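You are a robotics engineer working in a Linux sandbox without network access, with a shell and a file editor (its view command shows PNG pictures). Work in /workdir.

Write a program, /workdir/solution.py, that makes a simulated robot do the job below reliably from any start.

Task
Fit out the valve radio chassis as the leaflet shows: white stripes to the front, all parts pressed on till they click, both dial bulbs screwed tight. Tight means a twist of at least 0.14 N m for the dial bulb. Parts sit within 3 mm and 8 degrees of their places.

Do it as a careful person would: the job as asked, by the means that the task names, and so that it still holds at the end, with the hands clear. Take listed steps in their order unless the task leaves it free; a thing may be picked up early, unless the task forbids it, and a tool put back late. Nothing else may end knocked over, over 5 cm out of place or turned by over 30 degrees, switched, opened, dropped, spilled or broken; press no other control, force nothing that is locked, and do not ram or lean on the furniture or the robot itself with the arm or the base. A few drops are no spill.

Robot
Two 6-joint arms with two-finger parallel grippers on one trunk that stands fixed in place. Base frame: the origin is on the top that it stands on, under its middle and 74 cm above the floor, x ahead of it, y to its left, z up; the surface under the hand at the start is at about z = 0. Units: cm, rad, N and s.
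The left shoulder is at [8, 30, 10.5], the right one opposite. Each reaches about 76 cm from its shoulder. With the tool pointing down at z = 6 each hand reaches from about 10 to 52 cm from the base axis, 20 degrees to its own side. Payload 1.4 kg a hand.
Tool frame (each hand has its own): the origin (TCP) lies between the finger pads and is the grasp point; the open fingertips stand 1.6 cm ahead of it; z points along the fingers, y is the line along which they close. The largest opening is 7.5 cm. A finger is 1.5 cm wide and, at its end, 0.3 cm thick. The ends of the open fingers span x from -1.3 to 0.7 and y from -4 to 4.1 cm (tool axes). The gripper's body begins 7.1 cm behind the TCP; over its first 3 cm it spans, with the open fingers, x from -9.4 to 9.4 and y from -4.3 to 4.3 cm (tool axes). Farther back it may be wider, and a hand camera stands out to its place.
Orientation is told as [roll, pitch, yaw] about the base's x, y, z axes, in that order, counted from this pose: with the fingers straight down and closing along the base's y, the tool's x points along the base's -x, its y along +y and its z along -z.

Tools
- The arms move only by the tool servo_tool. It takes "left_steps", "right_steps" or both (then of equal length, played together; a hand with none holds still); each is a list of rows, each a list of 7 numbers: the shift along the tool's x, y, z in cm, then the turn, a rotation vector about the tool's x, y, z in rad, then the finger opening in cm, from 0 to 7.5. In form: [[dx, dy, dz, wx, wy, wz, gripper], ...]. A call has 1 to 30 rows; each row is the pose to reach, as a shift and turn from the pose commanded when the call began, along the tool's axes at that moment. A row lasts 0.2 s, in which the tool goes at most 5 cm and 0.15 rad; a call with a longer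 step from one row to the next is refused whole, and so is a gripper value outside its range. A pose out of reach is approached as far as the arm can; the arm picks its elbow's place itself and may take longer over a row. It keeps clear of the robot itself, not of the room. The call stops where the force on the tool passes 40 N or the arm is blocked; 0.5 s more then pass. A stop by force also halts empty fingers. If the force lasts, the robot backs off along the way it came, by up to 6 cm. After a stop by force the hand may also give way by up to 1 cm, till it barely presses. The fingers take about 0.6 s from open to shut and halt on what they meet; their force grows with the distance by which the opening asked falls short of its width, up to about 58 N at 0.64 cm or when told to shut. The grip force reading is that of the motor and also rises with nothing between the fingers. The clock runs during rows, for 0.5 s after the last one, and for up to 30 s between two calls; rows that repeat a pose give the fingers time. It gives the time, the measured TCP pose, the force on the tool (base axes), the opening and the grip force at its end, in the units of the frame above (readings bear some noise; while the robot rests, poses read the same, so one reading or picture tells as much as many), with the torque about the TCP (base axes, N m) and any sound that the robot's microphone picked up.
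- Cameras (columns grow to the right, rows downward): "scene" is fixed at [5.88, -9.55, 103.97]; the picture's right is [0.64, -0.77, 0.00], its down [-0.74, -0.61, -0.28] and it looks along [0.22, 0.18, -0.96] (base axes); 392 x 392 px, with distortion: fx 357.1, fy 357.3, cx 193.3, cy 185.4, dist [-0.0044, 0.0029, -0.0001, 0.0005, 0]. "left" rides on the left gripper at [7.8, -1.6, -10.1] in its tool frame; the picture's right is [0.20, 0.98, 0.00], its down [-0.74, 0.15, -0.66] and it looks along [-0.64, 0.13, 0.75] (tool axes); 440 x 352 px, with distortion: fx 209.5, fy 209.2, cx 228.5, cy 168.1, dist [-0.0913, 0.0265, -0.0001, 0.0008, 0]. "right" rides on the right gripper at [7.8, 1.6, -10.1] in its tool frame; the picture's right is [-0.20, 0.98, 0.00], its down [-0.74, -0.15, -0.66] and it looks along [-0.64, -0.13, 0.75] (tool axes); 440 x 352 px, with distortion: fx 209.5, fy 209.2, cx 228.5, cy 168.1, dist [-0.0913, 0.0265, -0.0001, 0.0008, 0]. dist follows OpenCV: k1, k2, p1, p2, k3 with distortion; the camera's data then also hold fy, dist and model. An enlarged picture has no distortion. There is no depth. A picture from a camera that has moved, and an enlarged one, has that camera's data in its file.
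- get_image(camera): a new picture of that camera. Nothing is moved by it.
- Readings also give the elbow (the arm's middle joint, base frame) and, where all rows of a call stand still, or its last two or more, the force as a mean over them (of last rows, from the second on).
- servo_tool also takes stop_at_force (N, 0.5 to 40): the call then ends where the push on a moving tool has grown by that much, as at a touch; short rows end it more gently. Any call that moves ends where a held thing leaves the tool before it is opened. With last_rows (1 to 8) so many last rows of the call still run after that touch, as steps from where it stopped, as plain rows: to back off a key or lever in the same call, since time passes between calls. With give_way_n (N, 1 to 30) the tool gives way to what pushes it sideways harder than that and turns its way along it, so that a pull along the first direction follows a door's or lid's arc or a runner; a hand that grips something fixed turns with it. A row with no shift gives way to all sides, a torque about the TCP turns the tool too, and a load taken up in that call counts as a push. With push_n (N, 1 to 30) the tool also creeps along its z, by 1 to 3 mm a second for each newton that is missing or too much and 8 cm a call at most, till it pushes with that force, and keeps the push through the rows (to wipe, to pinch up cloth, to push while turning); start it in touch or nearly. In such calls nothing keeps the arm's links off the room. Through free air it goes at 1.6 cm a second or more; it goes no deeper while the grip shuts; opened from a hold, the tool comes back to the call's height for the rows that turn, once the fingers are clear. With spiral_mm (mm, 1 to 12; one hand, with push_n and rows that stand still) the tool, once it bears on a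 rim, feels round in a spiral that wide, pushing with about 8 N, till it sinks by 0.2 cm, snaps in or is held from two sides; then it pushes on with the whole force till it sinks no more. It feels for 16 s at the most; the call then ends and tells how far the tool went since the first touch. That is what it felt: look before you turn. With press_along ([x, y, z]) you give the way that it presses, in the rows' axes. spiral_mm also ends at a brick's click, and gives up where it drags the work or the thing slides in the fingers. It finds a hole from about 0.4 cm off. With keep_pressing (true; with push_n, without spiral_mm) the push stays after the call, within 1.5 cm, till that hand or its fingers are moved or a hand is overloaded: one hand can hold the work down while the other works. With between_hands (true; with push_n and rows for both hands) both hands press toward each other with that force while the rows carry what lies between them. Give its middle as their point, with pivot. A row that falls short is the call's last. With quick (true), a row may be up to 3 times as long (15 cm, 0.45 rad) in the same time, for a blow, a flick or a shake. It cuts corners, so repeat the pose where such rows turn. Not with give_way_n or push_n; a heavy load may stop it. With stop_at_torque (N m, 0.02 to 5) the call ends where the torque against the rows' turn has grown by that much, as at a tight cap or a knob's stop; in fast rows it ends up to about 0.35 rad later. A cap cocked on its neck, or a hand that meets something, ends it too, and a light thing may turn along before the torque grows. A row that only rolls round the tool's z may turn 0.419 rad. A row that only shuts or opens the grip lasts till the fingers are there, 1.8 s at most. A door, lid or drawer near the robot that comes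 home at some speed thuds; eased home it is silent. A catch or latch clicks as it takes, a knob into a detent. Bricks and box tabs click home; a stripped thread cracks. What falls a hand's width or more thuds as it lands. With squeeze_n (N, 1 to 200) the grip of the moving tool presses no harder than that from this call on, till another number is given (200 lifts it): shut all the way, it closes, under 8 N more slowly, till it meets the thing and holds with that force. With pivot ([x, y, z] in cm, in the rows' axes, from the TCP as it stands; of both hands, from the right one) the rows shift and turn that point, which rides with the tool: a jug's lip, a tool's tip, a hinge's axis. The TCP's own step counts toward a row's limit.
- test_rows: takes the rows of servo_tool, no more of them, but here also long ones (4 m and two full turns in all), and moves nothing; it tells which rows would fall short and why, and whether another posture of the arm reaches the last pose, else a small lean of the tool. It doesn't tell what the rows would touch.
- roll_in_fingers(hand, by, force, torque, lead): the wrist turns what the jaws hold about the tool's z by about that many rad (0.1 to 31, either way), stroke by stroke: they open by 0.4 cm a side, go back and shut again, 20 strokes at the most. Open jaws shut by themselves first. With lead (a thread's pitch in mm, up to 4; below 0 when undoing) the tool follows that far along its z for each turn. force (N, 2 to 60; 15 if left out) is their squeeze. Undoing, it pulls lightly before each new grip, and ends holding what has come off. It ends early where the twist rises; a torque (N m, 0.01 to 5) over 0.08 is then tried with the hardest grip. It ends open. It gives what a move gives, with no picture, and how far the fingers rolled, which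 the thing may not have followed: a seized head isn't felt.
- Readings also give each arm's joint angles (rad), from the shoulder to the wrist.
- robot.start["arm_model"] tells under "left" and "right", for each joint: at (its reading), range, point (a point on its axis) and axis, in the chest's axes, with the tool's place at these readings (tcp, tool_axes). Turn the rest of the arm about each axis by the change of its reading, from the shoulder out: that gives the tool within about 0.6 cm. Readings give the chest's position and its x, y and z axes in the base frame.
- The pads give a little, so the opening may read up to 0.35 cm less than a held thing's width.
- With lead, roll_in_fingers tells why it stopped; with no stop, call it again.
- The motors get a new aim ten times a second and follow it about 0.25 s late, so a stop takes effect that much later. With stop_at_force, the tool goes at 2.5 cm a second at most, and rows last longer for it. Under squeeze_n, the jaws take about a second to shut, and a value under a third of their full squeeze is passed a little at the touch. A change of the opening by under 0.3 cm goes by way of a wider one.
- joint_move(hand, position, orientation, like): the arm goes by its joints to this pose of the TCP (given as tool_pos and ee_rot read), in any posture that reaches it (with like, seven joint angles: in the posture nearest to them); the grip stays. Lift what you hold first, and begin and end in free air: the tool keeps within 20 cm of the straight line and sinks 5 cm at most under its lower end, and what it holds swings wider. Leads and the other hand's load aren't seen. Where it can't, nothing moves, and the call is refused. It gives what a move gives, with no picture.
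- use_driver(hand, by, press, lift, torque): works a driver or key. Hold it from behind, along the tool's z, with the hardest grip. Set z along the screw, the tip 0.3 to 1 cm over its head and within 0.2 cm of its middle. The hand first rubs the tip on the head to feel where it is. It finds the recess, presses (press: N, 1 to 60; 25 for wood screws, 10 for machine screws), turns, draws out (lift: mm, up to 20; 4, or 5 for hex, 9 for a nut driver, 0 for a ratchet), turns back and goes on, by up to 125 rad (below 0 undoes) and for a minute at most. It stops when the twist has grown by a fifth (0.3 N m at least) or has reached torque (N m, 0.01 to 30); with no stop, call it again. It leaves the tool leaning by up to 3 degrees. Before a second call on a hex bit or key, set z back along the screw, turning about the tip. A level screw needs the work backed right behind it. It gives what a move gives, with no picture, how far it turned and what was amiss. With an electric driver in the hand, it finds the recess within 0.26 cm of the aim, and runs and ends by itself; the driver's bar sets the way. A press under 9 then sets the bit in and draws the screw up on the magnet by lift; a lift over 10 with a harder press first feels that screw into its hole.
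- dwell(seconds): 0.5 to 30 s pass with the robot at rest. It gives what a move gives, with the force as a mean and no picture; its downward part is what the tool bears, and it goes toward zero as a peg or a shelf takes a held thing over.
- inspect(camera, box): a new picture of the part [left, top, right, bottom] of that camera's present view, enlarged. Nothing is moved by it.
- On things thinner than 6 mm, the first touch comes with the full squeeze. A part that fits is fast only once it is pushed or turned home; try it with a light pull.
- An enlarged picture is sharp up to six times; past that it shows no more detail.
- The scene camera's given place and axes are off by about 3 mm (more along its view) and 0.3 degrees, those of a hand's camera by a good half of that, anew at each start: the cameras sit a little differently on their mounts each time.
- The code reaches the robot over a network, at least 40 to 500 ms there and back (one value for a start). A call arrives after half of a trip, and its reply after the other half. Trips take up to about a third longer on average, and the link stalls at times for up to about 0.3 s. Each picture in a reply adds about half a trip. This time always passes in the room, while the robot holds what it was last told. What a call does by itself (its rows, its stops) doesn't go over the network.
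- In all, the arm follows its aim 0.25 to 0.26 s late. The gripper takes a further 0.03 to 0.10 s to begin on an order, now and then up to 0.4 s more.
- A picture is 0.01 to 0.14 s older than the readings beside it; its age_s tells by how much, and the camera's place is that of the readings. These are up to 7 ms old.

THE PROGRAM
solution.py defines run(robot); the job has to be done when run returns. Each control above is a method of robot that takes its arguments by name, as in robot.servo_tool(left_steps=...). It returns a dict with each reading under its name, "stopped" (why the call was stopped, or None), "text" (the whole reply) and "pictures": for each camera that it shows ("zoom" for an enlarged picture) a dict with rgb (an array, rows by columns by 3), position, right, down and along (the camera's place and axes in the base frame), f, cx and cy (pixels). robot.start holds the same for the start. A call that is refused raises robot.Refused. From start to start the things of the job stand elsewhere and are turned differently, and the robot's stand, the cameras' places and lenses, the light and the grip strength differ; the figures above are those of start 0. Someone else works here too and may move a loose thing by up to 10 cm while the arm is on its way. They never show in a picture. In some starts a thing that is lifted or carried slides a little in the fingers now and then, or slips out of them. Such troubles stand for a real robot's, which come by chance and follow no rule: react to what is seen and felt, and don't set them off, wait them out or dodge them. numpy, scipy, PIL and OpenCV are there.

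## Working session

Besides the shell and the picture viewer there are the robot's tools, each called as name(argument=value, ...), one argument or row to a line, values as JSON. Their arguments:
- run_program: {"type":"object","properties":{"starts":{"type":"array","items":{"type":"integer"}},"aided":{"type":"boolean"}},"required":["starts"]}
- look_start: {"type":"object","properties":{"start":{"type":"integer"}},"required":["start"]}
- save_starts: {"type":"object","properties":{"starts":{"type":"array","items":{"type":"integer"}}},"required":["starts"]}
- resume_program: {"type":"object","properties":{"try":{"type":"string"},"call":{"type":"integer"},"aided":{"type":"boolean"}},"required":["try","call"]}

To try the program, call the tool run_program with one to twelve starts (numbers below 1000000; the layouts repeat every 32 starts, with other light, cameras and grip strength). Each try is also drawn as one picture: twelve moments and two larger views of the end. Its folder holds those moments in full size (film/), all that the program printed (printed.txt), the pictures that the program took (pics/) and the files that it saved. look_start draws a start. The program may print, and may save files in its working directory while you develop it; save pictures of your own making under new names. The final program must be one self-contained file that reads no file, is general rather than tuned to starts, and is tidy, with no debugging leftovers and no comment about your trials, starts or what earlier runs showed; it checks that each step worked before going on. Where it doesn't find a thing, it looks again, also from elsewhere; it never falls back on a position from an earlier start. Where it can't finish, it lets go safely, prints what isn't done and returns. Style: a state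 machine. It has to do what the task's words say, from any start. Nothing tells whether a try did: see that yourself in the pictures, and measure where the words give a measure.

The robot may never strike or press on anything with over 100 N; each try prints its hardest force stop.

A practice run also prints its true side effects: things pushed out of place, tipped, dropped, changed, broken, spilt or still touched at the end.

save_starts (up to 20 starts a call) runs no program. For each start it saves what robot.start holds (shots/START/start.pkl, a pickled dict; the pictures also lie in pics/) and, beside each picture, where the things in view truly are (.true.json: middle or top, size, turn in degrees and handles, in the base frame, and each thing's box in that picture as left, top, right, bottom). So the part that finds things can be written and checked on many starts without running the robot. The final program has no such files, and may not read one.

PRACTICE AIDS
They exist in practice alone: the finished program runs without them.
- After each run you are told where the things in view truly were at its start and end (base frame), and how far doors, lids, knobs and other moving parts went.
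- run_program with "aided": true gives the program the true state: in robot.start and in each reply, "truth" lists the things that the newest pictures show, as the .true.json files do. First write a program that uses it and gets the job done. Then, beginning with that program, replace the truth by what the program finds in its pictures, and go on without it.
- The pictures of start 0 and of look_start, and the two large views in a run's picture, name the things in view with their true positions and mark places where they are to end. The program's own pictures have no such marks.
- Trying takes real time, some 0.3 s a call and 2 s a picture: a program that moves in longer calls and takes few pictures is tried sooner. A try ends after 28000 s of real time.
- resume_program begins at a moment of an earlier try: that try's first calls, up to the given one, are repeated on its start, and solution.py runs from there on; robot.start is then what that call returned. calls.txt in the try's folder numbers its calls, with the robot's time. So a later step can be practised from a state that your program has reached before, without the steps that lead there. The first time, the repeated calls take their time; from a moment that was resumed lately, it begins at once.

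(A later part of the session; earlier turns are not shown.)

```bash
cd /workdir && cat build.sh && wc -l src/* && cat src/a_geom.py src/b_vision.py src/c_models.py
```

```text
cd /workdir; cat src/[a-h]_*.py exp/dbg.py "$@" > solution.py
  152 src/a_geom.py
  402 src/b_vision.py
  276 src/c_models.py
  316 src/d_arm.py
   76 src/e_paths.py
  205 src/f_bench.py
  132 src/h_job.py
 1559 total
from enum import Enum
from functools import lru_cache

import numpy as np
import cv2
from scipy.sparse.csgraph import dijkstra
from scipy.spatial import ConvexHull
from scipy.spatial.transform import Rotation

EX, EY, EZ = np.eye(3)
TOOL_DOWN = np.diag([-1.0, 1.0, -1.0])


def unit(v):
    return v / np.maximum(np.linalg.norm(v, axis=-1, keepdims=True), 1e-12)


def wrap(a):
    return (a + np.pi) % (2 * np.pi) - np.pi


def rot(v):
    return Rotation.from_rotvec(np.array(v, float)).as_matrix()


def rotvec(R):
    return Rotation.from_matrix(R).as_rotvec()


def rot_z(a):
    return rot(np.multiply.outer(a, EZ))


def rot_y(a):
    return rot(np.multiply.outer(a, EY))


def circle(count):
    return rot_z(np.arange(count) * 2 * np.pi / count)[:, :, 0]


def grid(x0, x1, y0, y1, step, z=0.0):
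    x, y = np.meshgrid(np.arange(x0, x1 + 1e-6, step), np.arange(y0, y1 + 1e-6, step))
    return np.c_[x.ravel(), y.ravel(), np.full(x.size, z)]


def pose(R=np.eye(3), p=(0, 0, 0)):
    R, p = np.asarray(R, float), np.asarray(p, float)
    T = np.zeros(np.broadcast_shapes(R.shape[:-2], p.shape[:-1]) + (4, 4))
    T[..., :3, :3], T[..., :3, 3], T[..., 3, 3] = R, p, 1
    return T


def inv(T):
    R = np.swapaxes(T[..., :3, :3], -1, -2)
    return pose(R, -(R @ T[..., :3, 3:])[..., 0])


def apply(T, points):
    """Moves points by a pose; many poses give a row of points for each."""
    if T.ndim > 2:
        return np.atleast_2d(points) @ np.swapaxes(T[..., :3, :3], -1, -2) + T[..., None, :3, 3]
    return np.asarray(points, float) @ T[:3, :3].T + T[:3, 3]


def shifted(T, d):
    return pose(T[..., :3, :3], T[..., :3, 3] + d)


def blend(A, B, s):
    s = np.asarray(s, float)[..., None]
    return pose(rot(s * rotvec(B[:3, :3] @ A[:3, :3].T)) @ A[:3, :3], A[:3, 3] + s * (B[:3, 3] - A[:3, 3]))


def apart(A, B):
    """Distance and angle between two poses."""
    return np.linalg.norm(A[:3, 3] - B[:3, 3]), np.linalg.norm(rotvec(A[:3, :3] @ B[:3, :3].T))


# ---------------------------------------------------------------- arm kinematics
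# Joints are counted alike for both arms: swing, shoulder, elbow, wrist pitch, wrist yaw, roll.
SHOULDER_OUT, SHOULDER_Z, UPPER_ARM, FOREARM, FOREARM_BEND = 2.0, 10.5, 26.4, 25.224, 0.2402
WRIST_LINK, HAND_LENGTH, HAND_OFFSET = 7.406, 16.625, 4.40
JOINT_LOW = np.array([-2.58, -1.536, 0.035, -1.536, -1.536, -2.059])
JOINT_HIGH = np.array([2.58, 2.059, 3.054, 1.536, 1.536, 2.059])
ARM_BASE = {"left": np.array([6.0, 30.0, 0.0]), "right": np.array([6.0, -30.0, 0.0])}


def joints_from_reading(side, angles):
    s = -1.0 if side == "left" else 1.0
    return np.array([s * angles[0], angles[1], angles[3], angles[4], s * (angles[5] - np.pi / 2), s * angles[6]])


def arm_chain(side, q):
    """Tool pose, and a point and the axis of every joint, for joint angles of any leading shape."""
    q = np.asarray(q, float)
    c, s = np.cos(q[..., :1]), np.sin(q[..., :1])
    out, across = c * EX + s * EY, c * EY - s * EX

    def in_plane(a):
        return np.sin(a) * out + np.cos(a) * EZ

    pitch = np.cumsum(q[..., 1:4], axis=-1)
    shoulder = ARM_BASE[side] + SHOULDER_OUT * out + SHOULDER_Z * EZ
    elbow = shoulder + UPPER_ARM * in_plane(pitch[..., :1])
    wrist = elbow + FOREARM * in_plane(pitch[..., 1:2] - FOREARM_BEND)
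    ahead, under = in_plane(pitch[..., 2:]), in_plane(pitch[..., 2:] + np.pi / 2)
    centre = wrist + WRIST_LINK * ahead
    z = np.cos(q[..., 4:5]) * ahead + np.sin(q[..., 4:5]) * np.cross(under, ahead)
    x = np.cos(q[..., 5:]) * under + np.sin(q[..., 5:]) * np.cross(z, under)
    T = pose(np.stack([x, np.cross(z, x), z], -1), centre + HAND_LENGTH * z + HAND_OFFSET * x)
    zero = np.zeros_like(out)
    return (T, np.stack([zero + ARM_BASE[side], shoulder, elbow, wrist, centre, centre], -2),
            np.stack([zero + EZ, across, across, across, under, z], -2))


def forward(side, q):
    return arm_chain(side, q)[0]


def inverse(side, T):
    """Joint angles for tool poses, and how far the arm is from stretched or folded (below 0: out of reach)."""
    x, z = T[..., :3, 0], T[..., :3, 2]
    centre = T[..., :3, 3] - HAND_LENGTH * z - HAND_OFFSET * x - ARM_BASE[side]
    swing = np.arctan2(centre[..., 1], centre[..., 0])
    c, s = np.cos(swing)[..., None], np.sin(swing)[..., None]
    out, across = c * EX + s * EY, c * EY - s * EX
    pitch = np.arctan2((z * out).sum(-1), z[..., 2]) % (2 * np.pi)
    yaw = -np.arcsin(np.clip((z * across).sum(-1), -1, 1))
    under = np.cos(pitch)[..., None] * out - np.sin(pitch)[..., None] * EZ
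    roll = np.arctan2((x * np.cross(z, under)).sum(-1), (x * under).sum(-1))
    radius = np.hypot(centre[..., 0], centre[..., 1])
    r = radius - SHOULDER_OUT - WRIST_LINK * np.sin(pitch)
    h = centre[..., 2] - SHOULDER_Z - WRIST_LINK * np.cos(pitch)
    cosine = (r * r + h * h - UPPER_ARM ** 2 - FOREARM ** 2) / (2 * UPPER_ARM * FOREARM)
    bend = np.arccos(np.clip(cosine, -1, 1))
    shoulder = np.arctan2(r, h) - np.arctan2(FOREARM * np.sin(bend), UPPER_ARM + FOREARM * np.cos(bend))
    elbow = bend + FOREARM_BEND
    q = np.stack([swing, shoulder, elbow, pitch - shoulder - elbow, yaw, roll], -1)
    return q, np.minimum(bend - 0.25, (radius - 5.0) / 20)


def jacobian(side, q, point=None):
    """Shift (cm) of a point on the tool and turn (rad) of the tool, in base axes, for each joint."""
    T, points, axes = arm_chain(side, q)
    point = T[:3, 3] if point is None else point
    return np.vstack([np.cross(axes, point - points).T, axes.T])


def pose_from_reading(side, reply):
    R = Rotation.from_euler("xyz", reply[side + "_ee_rot"]).as_matrix() @ TOOL_DOWN
    return pose(R, reply[side + "_tool_pos"])


# ---------------------------------------------------------------- shapes
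def tone(colour, against=None):
    """The way in colour space in which a face stands out from its neighbour or from any background."""
    if colour is None:
        return np.zeros(3)
    colour = np.array(colour, float)
    if against is not None:
        step = colour - against
    else:
        step = colour - colour.mean() + 0.3 * (colour.mean() - 115)
    return unit(step) if np.linalg.norm(step) > 12 else np.zeros(3)


def hull_planes(points):
    return np.unique(ConvexHull(points).equations.round(5), axis=0)


class Solids:
    """Convex bodies, each given by its planes, that hide things from a camera."""

    def __init__(self, bodies=()):
        self.bodies = list(bodies)
        self.planes = np.vstack(self.bodies) if self.bodies else np.zeros((0, 4))
        self.starts = np.cumsum([0] + [len(b) for b in self.bodies[:-1]])

    def at(self, T):
        back = inv(T)
        return Solids([b @ back for b in self.bodies])

    def __add__(self, other):
        return Solids(self.bodies + other.bodies)

    def hide(self, eye, points):
        if not self.bodies or not len(points):
            return np.zeros(len(points), bool)
        rays = points - eye
        height = self.planes[:, :3] @ eye + self.planes[:, 3]
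        slope = rays @ self.planes[:, :3].T
        slope[np.abs(slope) < 1e-9] = 1e-9
        t = -height / slope
        enter = np.maximum.reduceat(np.where(slope < 0, t, 0.0), self.starts, axis=1)
        leave = np.minimum.reduceat(np.where(slope > 0, t, 1.0), self.starts, axis=1)
        return ((leave - enter) * np.linalg.norm(rays, axis=1)[:, None] > 0.03).any(1)


class Shape:
    """The edges by which a thing is recognised. Each lies between two faces, the first on its left."""

    def __init__(self):
        self.blocks, self.bodies, self.tints = [], [], [np.zeros((0, 9))]

    def add(self, a, b, first, second, colours, sharp, weight=1.0):
        both = colours[0] is not None and colours[1] is not None
        fields = (a, b, first, second, tone(colours[0]), -tone(colours[1]),
                  tone(colours[0], colours[1]) if both else tone(colours[0]) - tone(colours[1]), [float(sharp), weight])
        count = len(np.atleast_2d(a))
        self.blocks.append(np.hstack([np.broadcast_to(f, (count, np.shape(f)[-1])) for f in fields]))

    def patch(self, corners, colour, ground, weight=1.0, sides=None):
        """A flat mark; its corners run anticlockwise as seen from outside."""
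        corners = np.array(corners, float)
        normal = unit(np.cross(corners[1] - corners[0], corners[2] - corners[1]))
        sides = slice(None) if sides is None else list(sides)
        self.add(corners[sides], np.roll(corners, -1, 0)[sides], normal, normal, (colour, ground), True, weight)

    def label(self, x, y, z, length, width, colour, ground, weight=1.0):
        self.patch([(x + i * length / 2, y + j * width / 2, z) for i, j in ((-1, -1), (1, -1), (1, 1), (-1, 1))],
                   colour, ground, weight)

    def disc(self, x, y, z, radius, colour, ground, weight=1.0):
        self.patch(1.013 * radius * circle(16) + (x, y, z), colour, ground, weight)

    def lathe(self, x, y, profile, weight=1.0, sides=32, solid=True):
        """A round body. Profile rows, from below: radius, height, colour from there on, and whether it is a rim."""
        out = circle(sides)
        facing = unit(out + np.roll(out, -1, 0))
        rings = [np.array([x, y, z]) + r * out for r, z, _, _ in profile]
        normals = [-EZ + 0 * out]
        for (r0, z0, _, _), (r1, z1, _, _) in zip(profile, profile[1:]):
            normals.append(unit((z1 - z0) * facing + (r0 - r1) * EZ))
        normals.append(EZ + 0 * out)
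        for k, (r, z, colour, rim) in enumerate(profile):
            if rim is not None and r > 0:
                self.add(rings[k], np.roll(rings[k], -1, 0), normals[k + 1], normals[k],
                         (colour, profile[max(k - 1, 0)][2]), rim, weight)
            if k + 1 < len(profile) and profile[k + 1][1] > z + 1e-3:
                self.add(rings[k], rings[k + 1], np.roll(normals[k + 1], 1, 0), normals[k + 1], (colour, colour), False, weight)
                if solid:
                    corners = [np.array([x, y, h]) + max(s - 0.03, 0.01) * out[::sides // 8]
                               for s, h in ((r, z), profile[k + 1][:2])]
                    self.bodies.append(hull_planes(np.vstack(corners)))

    def box(self, low, high, colour, weight=1.0, foot=True):
        ends = np.array([low, high], float)
        for axis in range(3):
            i, j = (axis + 1) % 3, (axis + 2) % 3
            for u, v in ((0, 0), (0, 1), (1, 0), (1, 1)):
                a, b = ends.copy()
                a[i] = b[i] = ends[u, i]
                a[j] = b[j] = ends[v, j]
                faces = [(2 * u - 1) * np.eye(3)[i], (2 * v - 1) * np.eye(3)[j]]
                if foot or b[2] > low[2]:
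                    self.add(a, b, *faces[::1 if u == v else -1], (colour, colour), True, weight)
        self.bodies.append(box_planes(ends[0] + 0.02, ends[1] - 0.02))

    def tint(self, points, normals, colour):
        """Spots on the surface whose colour is known."""
        self.tints.append(np.hstack(np.broadcast_arrays(np.atleast_2d(points), normals, colour)).astype(float))

    def band(self, radius, heights, colour):
        for z in heights:
            self.tint(radius * circle(10) + z * EZ, circle(10), colour)

    def lid(self, radius, z, colour):
        self.tint(radius * circle(5) + z * EZ, EZ, colour)

    def done(self):
        self.edges, self.solids, self.spots = np.vstack(self.blocks), Solids(self.bodies), np.vstack(self.tints)
        return self

    def outline(self, view, T, blockers, count):
        """About so many visible points on the edges: edge numbers, places along them, tones and weights."""
        eye = apply(inv(T), view.camera[:3, 3])
        e = self.edges
        towards = unit(eye - e[:, 0:3])
        first, second = (towards * e[:, 6:9]).sum(1), (towards * e[:, 9:12]).sum(1)
        crease = (first > 0.08) & (second > 0.08) & (e[:, 21] > 0)
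        index = np.flatnonzero(crease | (first * second < 0))
        (a, depth_a), (b, depth_b) = view.project(apply(T, e[index, 0:3])), view.project(apply(T, e[index, 3:6]))
        near = (np.minimum(depth_a, depth_b) > 1.5) & (np.maximum(a, b) > 0).all(1) & (np.minimum(a, b) < view.size).all(1)
        index, length = index[near], np.minimum(np.linalg.norm(a - b, axis=1), 400)[near]
        length = length * np.minimum(e[index, 22], 1.0)
        reach = np.cumsum(length)
        marks = np.arange(0.5, reach[-1], max(reach[-1] / count, 1.5)) if len(reach) else np.zeros(0)
        slot = np.searchsorted(reach, marks)
        index, along = index[slot], 1 - (reach[slot] - marks) / length[slot]
        local = self.points(index, along)[0]
        seen = view.shows(apply(T, local), 4, blockers)
        seen[seen] = ~self.solids.hide(eye, local[seen])
        index, along = index[seen], along[seen]
        tones = np.where(crease[index, None], e[index, 18:21], np.where(first[index, None] > 0, e[index, 12:15], e[index, 15:18]))
        return index, along, tones, np.maximum(e[index, 22], 1.0)

    def points(self, index, along):
        a, b = self.edges[index, 0:3], self.edges[index, 3:6]
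        return a + along[:, None] * (b - a), unit(b - a)


def box_planes(low, high):
    return np.vstack([np.c_[np.eye(3), -np.array(high, float)], np.c_[-np.eye(3), np.array(low, float)]])


# ---------------------------------------------------------------- pictures
MAT, WOOD = (130, 143, 121), (215, 168, 112)


PALETTE = np.stack(np.meshgrid(*[np.arange(1.5, 256, 4, dtype=np.float32)] * 3, indexing="ij"), -1).reshape(-1, 3)


def colour_density(colour):
    """How likely each shade of the palette is on a surface of this colour: in shadow, in the light, or glossy."""
    colour, density = np.array(colour, float), 0.0
    for share, light, gloss in ((0.35, 0.5, 0), (0.45, 0.95, 0), (0.2, 0.85, 50)):
        mean = np.minimum(light * colour + gloss, 248)
        covariance = 0.16 ** 2 * np.outer(colour, colour) + (9 + 0.5 * gloss) ** 2 + (2.5 + mean.max() / 50) ** 2 * np.eye(3)
        root = np.linalg.inv(np.linalg.cholesky(covariance)).astype(np.float32)
        off = (PALETTE - mean.astype(np.float32)) @ root.T
        density = density + share * np.linalg.det(root) * (1 + np.einsum("ij,ij->i", off, off) / 8) ** -5.5
    return density


GROUNDS = {colour: colour_density(colour) for colour in (MAT, WOOD)}


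@lru_cache(None)
def likeness(colour):
    """For each shade of the palette: how much it speaks for this colour rather than for the ground, from 0 to 1."""
    own = colour_density(colour)
    return (own / (own + 6e-6 + 0.5 * sum(density for other, density in GROUNDS.items() if other != colour))).astype(np.float32)


def shades(pixels):
    r, g, b = np.moveaxis(np.minimum(pixels, 255).astype(np.int32) >> 2, -1, 0)
    return r << 12 | g << 6 | b
< truncated lines 349-571 >
..., -0.8), (-0.65, 0))
BOARD_TOP, DECK, SOCKET_TOP, HOLDER_TOP = 2.0, 4.22, 5.92, 5.82
BACK_ROW, MIDDLE_ROW, FRONT_ROW = 7.2, 0.4, -7.3


def block_at(low, high):
    """A box as the arm's planning knows it: pose, half sizes and whether it is round."""
    low, high = np.array(low, float), np.array(high, float)
    return pose(p=(low + high) / 2), (high - low) / 2, False


def post_at(x, y, radius, bottom, top):
    return pose(p=(x, y, (bottom + top) / 2)), np.array([radius, radius, (top - bottom) / 2]), True


def placed(bulk, T):
    return [(T @ P, half, is_round) for P, half, is_round in bulk]


def chassis_model():
    s, bulk = Shape(), [block_at((-10.5, -16.5, 0), (10.5, 16.5, DECK)), block_at((4.9, -16.0, 0), (10.0, -10.0, 8.85))]
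    s.box((-10.37, -16.4, 0), (10.37, 16.4, DECK), None, 0.25, foot=False)
    s.box((5.04, -15.83, DECK), (9.76, -10.15, 8.77), CHARCOAL, 0.5, foot=False)
    labels = [(4.35, 13.5, (200, 200, 195)), (4.35, 7.2, (62, 85, 135)), (4.35, 1.0, (62, 85, 135)), (4.35, -5.6, (70, 70, 66)),
              (-2.45, 14.0, (70, 130, 80)), (-2.45, 8.4, (180, 70, 62)), (-2.45, 2.8, (200, 160, 55)),
              (-2.45, -2.8, (180, 70, 62)), (-2.45, -8.4, (115, 75, 135)), (-2.45, -14.0, (175, 135, 70)),
              (-9.25, 14.0, (205, 115, 70)), (-9.25, -14.0, (220, 205, 160))]
    for x, y, colour in labels:
        s.label(x, y, DECK, 0.9, 1.4, colour, PLATE, 1.5)
    sockets = [(BACK_ROW, 13.5, False), (BACK_ROW, -5.6, False)] + [(MIDDLE_ROW, 14 - 5.6 * k, k % 2 == 0) for k in range(6)]
    for x, y, ringed in sockets:
        r, z = 1.74 if ringed else 1.89, SOCKET_TOP
        if ringed:
            s.lathe(x, y, [(1.95, DECK, None, None), (1.95, 5.07, None, None)], 0.5)
        s.lathe(x, y, [(r, 5.07 if ringed else DECK, BAKELITE, False), (r, z, BAKELITE, False)])
        for dx, dy in PINS:
            s.disc(x + dx, y + dy, z, 0.29, BLACK, BAKELITE, 0.5)
        s.patch([(x - r, y - 0.17, z), (x - 1.09, y - 0.17, z), (x - 1.09, y + 0.17, z), (x - r, y + 0.17, z)],
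                WHITE, BAKELITE, sides=(0, 1, 2))
        bulk.append(post_at(x, y, 1.9, DECK, z))
    for y in (7.2, 1.0):
        s.lathe(BACK_ROW, y, [(1.69, DECK, CHARCOAL, False), (1.69, SOCKET_TOP, CHARCOAL, False)])
        s.disc(BACK_ROW, y, SOCKET_TOP, 0.55, BLACK, CHARCOAL, 0.5)
        bulk.append(post_at(BACK_ROW, y, 1.7, DECK, SOCKET_TOP))
    for side in (1, -1):
        low, high = (FRONT_ROW - 1.0, 14 * side - 1.8, DECK), (FRONT_ROW + 1.0, 14 * side + 1.8, SOCKET_TOP)
        s.box(low, high, CHARCOAL)
        for dy in (0.95, -0.95):
            s.disc(FRONT_ROW, 14 * side + dy, SOCKET_TOP, 0.32, BLACK, CHARCOAL, 0.5)
        s.lathe(FRONT_ROW, 9.6 * side, [(0.81, DECK, None, None), (0.81, HOLDER_TOP, None, True)])
        s.disc(FRONT_ROW, 9.6 * side, HOLDER_TOP, 0.54, None, None)
        bulk += [block_at(low, high), post_at(FRONT_ROW, 9.6 * side, 0.8, DECK, HOLDER_TOP)]
    for y in (4.9, 0, -4.9):
        s.lathe(FRONT_ROW, y, [(0.28, 4.7, BRASS, None), (0.28, 5.6, BRASS, False)], sides=16)
        bulk += [post_at(FRONT_ROW, y, 0.3, DECK, 5.7), post_at(FRONT_ROW, y, 0.7, DECK, 4.6)]
    return s.done(), bulk


CHASSIS, CHASSIS_BULK = chassis_model()


class Furniture:
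    """Something that stands by the chassis, about at `usual`. `top` is the half size and height of a flat top."""

    def __init__(self, name, shape, bulk, usual, top=None):
        self.name, self.shape, self.bulk, self.usual, self.top = name, shape.done(), bulk, pose(p=usual), top


def add_ground(s, length, width, z, colour):
    """Spots just inside the edge of an oblong top, and on the mat just outside it."""
    edge = circle(32) / np.abs(circle(32)).max(1, keepdims=True)
    s.tint(edge * (length - 0.6, width - 0.6, 0) + z * EZ, EZ, colour)
    s.tint(edge * (length + 1.0, width + 1.0, 0), EZ, MAT)


def plank(name, usual, holes):
    s = Shape()
    s.box((-15.88, -6.62, 0), (15.88, 6.62, BOARD_TOP - 0.04), WOOD)
    for x, y, radius in holes:
        s.disc(x, y, BOARD_TOP, radius, CHARCOAL, WOOD)
    add_ground(s, 15.9, 6.7, BOARD_TOP, WOOD)
    return Furniture(name, s, [block_at((-16, -6.7, 0), (16, 6.7, BOARD_TOP))], usual, (16, 6.7, BOARD_TOP))


def tray(usual):
    s, a, b, z = Shape(), 8.0, 6.5, 2.5
    s.patch([(a, 0.8 - b, z), (a, b - 0.8, z), (a - 0.8, b, z), (0.8 - a, b, z), (-a, b - 0.8, z), (-a, 0.8 - b, z),
             (0.8 - a, -b, z), (a - 0.8, -b, z)], ORANGE, MAT)
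    s.bodies.append(box_planes((-a, -b, 0), (a, b, z)))
    add_ground(s, a, b, z, ORANGE)
    walls = [block_at((-a, y - 0.3, 0), (a, y + 0.3, z)) for y in (0.3 - b, b - 0.3)]
    return Furniture("tray", s, walls + [block_at((x - 0.3, -b, 0), (x + 0.3, b, z)) for x in (0.3 - a, a - 0.3)], usual)


def speaker_basket(usual):
    s = Shape()
    s.lathe(0, 0, [(4.6, 0, RUST, False), (4.6, 0.25, RUST, False), (2.13, 2.6, RUST, None), (2.13, 4.13, RUST, True)])
    s.lid(1.5, 4.13, RUST)
    s.tint(4.2 * circle(12) + 0.5 * EZ, EZ, RUST)
    s.tint(5.3 * circle(12), EZ, MAT)
    return Furniture("speaker basket", s, [post_at(0, 0, r, 0, z) for r, z in ((4.6, 1.0), (3.7, 2.0), (2.6, 4.2))], usual)


def leaflet(usual):
    s, lean = Shape(), pose(rot_y(0.525))
    s.patch(apply(lean, [(0, 21.1, 0.5), (0, -21.1, 0.5), (0, -21.1, 30.6), (0, 21.1, 30.6)]), PAPER, None)
    s.bodies += [box_planes((0.05, -21.1, 0), (0.5, 21.1, 30.6)) @ inv(lean), box_planes((1.0, -21.1, 0), (15, 21.1, 0.5))]
    rim = [(0, y, 1.0) for y in range(-20, 21, 4)] + [(0, y, z) for y in (-20.6, 20.6) for z in range(2, 20, 3)]
    s.tint(apply(lean, rim), -lean[:3, 0], PAPER)
    s.tint([(-0.6, y, 0) for y in range(-20, 21, 4)] + [(x, y, 0) for y in (-22, 22) for x in range(0, 12, 2)], EZ, MAT)
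    return Furniture("leaflet", s, placed([block_at((-0.05, -21.2, 0), (13, 21.2, 30.8))], lean), usual)


BOARD = plank("board", (5.0, -25.6, 0), [(12.8, 3.5, 1.15), (12.8, -3.5, 1.15), (6.4, 3.5, 1.15)])
RACK = plank("rack", (0, 26.0, 0), [(12.8, -3.5, 0.5), (6.4, -3.5, 0.5)])
FURNITURE = [leaflet((23.5, 0, 0)), leaflet((23.9, -61.0, 0)), BOARD, RACK, tray((-1.5, -42.5, 0)), speaker_basket((14.6, -42.6, 0))]
SLOTS = np.array([(6.4 * k, y, BOARD_TOP) for k in range(-2, 3) for y in (3.5, -3.5)])


# ---------------------------------------------------------------- the parts
# A part's origin is the middle of its body's underside; z runs up its axis and -x through its stripe.
AZIMUTHS = 24
LYING = rot_y(np.pi / 2)


class Kind:
    """A kind of part: how it looks, how it may lie, and where it may be held."""

    def __init__(self, name, shape, colour, middle, profile, tail, heights, backs, turns=AZIMUTHS, entry=None, stripe=None):
        self.name, self.shape, self.colour, self.middle = name, shape.done(), colour, np.array([0, 0, middle])
        self.radius, self.top, self.tail = max(r for r, _ in profile), profile[-1][1], tail
        self.heights, self.backs, self.turns, self.entry = heights, backs, turns, entry or tail
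        self.stripe = None if stripe is None else np.array([(*stripe, *WHITE)], float)
        self.bulk = [post_at(0, 0, r, low, high) for (r, high), low in zip(profile, [-tail] + [z for _, z in profile])]
        levels = np.linspace(self.radius - tail, self.top - self.radius, 4)
        self.balls = np.array([(0, 0, z, self.radius) for z in levels])
        self.widths = np.full(2, 2 * self.radius)
        self.lying = pose(LYING, self.radius * EZ)
        self.stands = True

    def rests(self, upright):
        """How it stands or lies on a level, turned every way that looks different, its middle over the origin."""
        turns = pose(rot_z(np.arange(AZIMUTHS) * 2 * np.pi / AZIMUTHS))
        poses = pose(p=[self.tail * EZ]) if upright else turns @ self.lying
        return shifted(poses, -apply(poses, self.middle)[:, 0] * (1, 1, 0))


def add_pins(s, places, radius, length):
    for x, y in places:
        s.lathe(x, y, [(radius - 0.08, -length, None, False), (radius, 0.15 - length, None, None), (radius, 0, None, None)], sides=16)


def valve(name, colour, glass, height):
    s = Shape()
    s.lathe(0, 0, [(1.525, 0, VALVE_BASE, False), (1.525, 2.15, VALVE_BASE, True)])
    s.lathe(0, 0, [(r, z, colour, False if k else None) for k, (r, z) in enumerate(glass)])
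    s.patch([(-1.55, 0.18, 0.07), (-1.55, -0.18, 0.07), (-1.55, -0.18, 2.05), (-1.55, 0.18, 2.05)], WHITE, VALVE_BASE, 2.0)
    add_pins(s, PINS, 0.16, 1.5)
    radii, levels = np.array(glass).T
    s.band(1.525, [1.0], VALVE_BASE)
    for z in (4.0, 6.0, 7.5):
        s.band(np.interp(z, levels, radii), [z], colour or (115, 112, 98))
    s.lid(0.7, levels[-1] - 0.2, colour or (115, 112, 98))
    profile = [(1.1, 0), (1.6, 3.0), (radii.max(), levels[-1] - 1.0), (1.35, levels[-1])]
    return Kind(name, s, colour or VALVE_BASE, 6.0 if colour else 1.0, profile, 1.5, [height], [0, 0.5], 1, stripe=(-1.55, 0, 1.0, -1, 0, 0))


def coil(name, colour):
    s = Shape()
    s.lathe(0, 0, [(1.48, 0, FORMER, True), (1.48, 1.45, colour, None), (1.55, 1.5, colour, True), (1.55, 3.95, colour, True),
                   (1.48, 4.0, FORMER, None), (1.48, 4.5, FORMER, False), (1.38, 4.58, FORMER, False)])
    s.disc(0, 0, 4.6, 1.33, colour, FORMER)
    s.patch([(-1.42, -0.165, 4.62), (-0.47, -0.165, 4.62), (-0.47, 0.165, 4.62), (-1.42, 0.165, 4.62)], WHITE, colour, 2.0, (0, 1, 2))
    add_pins(s, PINS, 0.16, 1.5)
    s.band(1.55, [2.0, 3.4], colour)
    s.band(1.48, [0.6], FORMER)
    s.lid(0.8, 4.6, colour)
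    return Kind(name, s, colour, 3.0, [(1.1, 0), (1.55, 4.6)], 1.5, [3.2], [0, 0.5], 1, stripe=(-0.95, 0, 4.62, 0, 0, 1))


def capacitor(name, colour):
    s = Shape()
    s.lathe(0, 0, [(1.39, 0, None, True), (1.39, 0.47, None, None), (1.5, 0.52, METAL, True), (1.5, 1.4, colour, True),
                   (1.5, 6.0, METAL, True), (1.5, 6.65, None, False), (1.35, 6.8, None, True)])
    add_pins(s, [(0, 0)], 0.4, 1.5)
    s.band(1.5, [1.9, 3.7, 5.5], colour)
    s.band(1.5, [0.9], METAL)
    s.band(0.4, [-0.8], METAL)
    kind = Kind(name, s, colour, 3.7, [(0.4, 0), (1.5, 6.8)], 1.5, [4.2, 5.4], [0, 0.5])
    kind.stands = False
    return kind


def can(name):
    s = Shape()
    s.lathe(0, 0, [(2.2, 0, None, False), (2.2, 7.0, None, True), (2.02, 7.2, None, True)])
    s.lid(0.7, 7.2, WHITE)
    s.lid(1.8, 7.2, WHITE)
    s.band(2.2, [5.5], (150, 145, 130))
    return Kind(name, s, WHITE, 7.2, [(2.2, 7.2)], 0, [6.3], [0, 0.5], entry=6.3)


def knob(name, colour, radius):
    s = Shape()
    s.lathe(0, 0, [(radius, 0, colour, False), (radius, 1.8, colour, False), (radius - 0.1, 1.9, colour, True)])
    s.band(radius, [0.9], colour)
    s.lid(0.7 * radius, 1.9, colour)
    kind = Kind(name, s, colour, 1.2, [(radius, 1.9)], 0, [1.0], [0.9, 1.15], entry=0.7)
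    kind.balls = np.c_[(radius - 0.8) * circle(6) + 0.95 * EZ, np.full(6, 0.95)]
    return kind


def bulb(name, colour):
    s = Shape()
    s.lathe(0, 0, [(0.46, -0.9, None, False), (0.46, 0, None, None)], sides=16)
    s.lathe(0, 0, [(0.45, 0, None, False), (0.75, 0.45, None, False), (0.75, 1.6, None, False), (0.55, 2.08, None, False),
                   (0.2, 2.3, None, False)])
    s.band(0.75, [1.2], colour)
    s.lid(0.4, 2.15, colour)
    s.band(0.46, [-0.5], BRASS)
    kind = Kind(name, s, colour, 1.2, [(0.46, 0), (0.75, 2.3)], 0.9, [1.3], [0.8, 1.0, 1.2])
    kind.stands = False
    return kind


def block(name, colour):
    s = Shape()
    s.box((-0.67, -1.56, 0), (0.67, 1.56, 1.9), colour)
    add_pins(s, [(0, 0.95), (0, -0.95)], 0.18, 1.45)
    s.tint([(0, y, z) for y in (0.95, -0.95) for z in (-0.6, -1.1)], EX, METAL)
    s.tint([(0, y, z) for y in (0.95, -0.95) for z in (-0.6, -1.1)], -EX, METAL)
    for side in (1, -1):
        s.tint([(0.7 * side, y, z) for y in (-1.1, 0, 1.1) for z in (0.45, 1.45)], side * EX, colour)
        s.tint([(0, 1.6 * side, z) for z in (0.5, 1.4)], side * EY, colour)
        s.tint([(0, y, 0.95 + 0.95 * side) for y in (-0.4, 0.4)], side * EZ, colour)
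    kind = Kind(name, s, colour, 0.95, [(1.8, 1.9)], 1.4, [0.8, 1.0], [0.95, 1.15, 1.35, 1.55], 2)
    kind.bulk = [block_at((-0.8, -1.6, 0), (0.8, 1.6, 1.9)), block_at((-0.2, -1.16, -1.4), (0.2, 1.16, 0))]
    kind.balls = np.array([(0, y, z, r) for y in (-0.96, 0.96) for z, r in ((0.95, 1.05), (-1.1, 0.3))])
    kind.widths, kind.lying, kind.stands = np.array([3.2, 1.6]), pose(LYING, 0.72 * EZ), False
    return kind


STRAIGHT_GLASS = ((1.44, 2.15), (1.70, 3.2), (1.70, 7.55), (1.14, 8.62), (0.37, 9.0))
RED_VALVE = valve("red valve", (165, 45, 38), STRAIGHT_GLASS, 6.8)
GOLD_VALVE = valve("gold valve", (175, 130, 55), STRAIGHT_GLASS, 6.8)
BLACK_VALVE = valve("black valve", (52, 49, 46), ((1.41, 2.15), (1.45, 3.2), (2.1, 6.65), (2.06, 7.7), (1.43, 8.97), (0.43, 9.4)), 7.4)
CLEAR_VALVE = valve("clear valve", None, ((1.4, 2.15), (1.5, 3.25), (2.05, 6.0), (1.95, 6.8), (1.36, 8.26), (1.34, 9.15), (0.5, 9.9)), 6.6)
GREEN_COIL, YELLOW_COIL = coil("green coil", (65, 140, 65)), coil("yellow coil", (225, 180, 45))
PURPLE_COIL, CAPACITOR = coil("purple coil", (125, 68, 145)), capacitor("capacitor", (65, 95, 160))
BROWN_KNOB, BLACK_KNOB = knob("brown knob", (72, 46, 36), 1.28), knob("black knob", (50, 48, 45), 1.88)
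ORANGE_BLOCK, CREAM_BLOCK = block("orange block", ORANGE), block("cream block", (240, 230, 190))
CAN, BULB = can("screening can"), bulb("dial bulb", (218, 202, 160))

# The leaflet's steps: each part's kind and where its origin goes on the chassis. Low parts come before tall neighbours.
STEPS = [[(BULB, (FRONT_ROW, 9.6, 6.0)), (BULB, (FRONT_ROW, -9.6, 6.0)),
          (ORANGE_BLOCK, (FRONT_ROW, 14.0, SOCKET_TOP)), (CREAM_BLOCK, (FRONT_ROW, -14.0, SOCKET_TOP)),
          (BROWN_KNOB, (FRONT_ROW, 4.9, 5.15)), (BROWN_KNOB, (FRONT_ROW, -4.9, 5.15)), (BLACK_KNOB, (FRONT_ROW, 0, 5.15))],
         [(CAPACITOR, (BACK_ROW, 1.0, SOCKET_TOP)), (CAPACITOR, (BACK_ROW, 7.2, SOCKET_TOP)),
          (PURPLE_COIL, (MIDDLE_ROW, -8.4, SOCKET_TOP)), (YELLOW_COIL, (MIDDLE_ROW, 2.8, SOCKET_TOP)),
          (GREEN_COIL, (MIDDLE_ROW, 14.0, SOCKET_TOP)),
          (BLACK_VALVE, (BACK_ROW, -5.6, SOCKET_TOP)), (CLEAR_VALVE, (BACK_ROW, 13.5, SOCKET_TOP))],
         [(CAN, (MIDDLE_ROW, -8.4, DECK)), (CAN, (MIDDLE_ROW, 2.8, DECK)), (CAN, (MIDDLE_ROW, 14.0, DECK)),
          (GOLD_VALVE, (MIDDLE_ROW, -14.0, SOCKET_TOP)), (RED_VALVE, (MIDDLE_ROW, -2.8, SOCKET_TOP)),
          (RED_VALVE, (MIDDLE_ROW, 8.4, SOCKET_TOP))]]
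KIT = [kind for step in STEPS for kind, _ in step]
# How a kit is laid out: whose slots may hold a kind, and on which levels it may stand (True) or lie (False).
LIES = [(0.0, False), (BOARD_TOP, False)]
USUAL = {**dict.fromkeys((RED_VALVE, GOLD_VALVE, BLACK_VALVE, CAN, CLEAR_VALVE), (RACK, [])), BULB: (BOARD, []), CAPACITOR: (None, LIES),
         **dict.fromkeys((PURPLE_COIL, YELLOW_COIL, GREEN_COIL), (BOARD, LIES + [(0.0, True), (BOARD_TOP, True)])),
         **dict.fromkeys((BLACK_KNOB, BROWN_KNOB), (None, [(BOARD_TOP, True)])), ORANGE_BLOCK: (None, LIES), CREAM_BLOCK: (None, LIES)}
```

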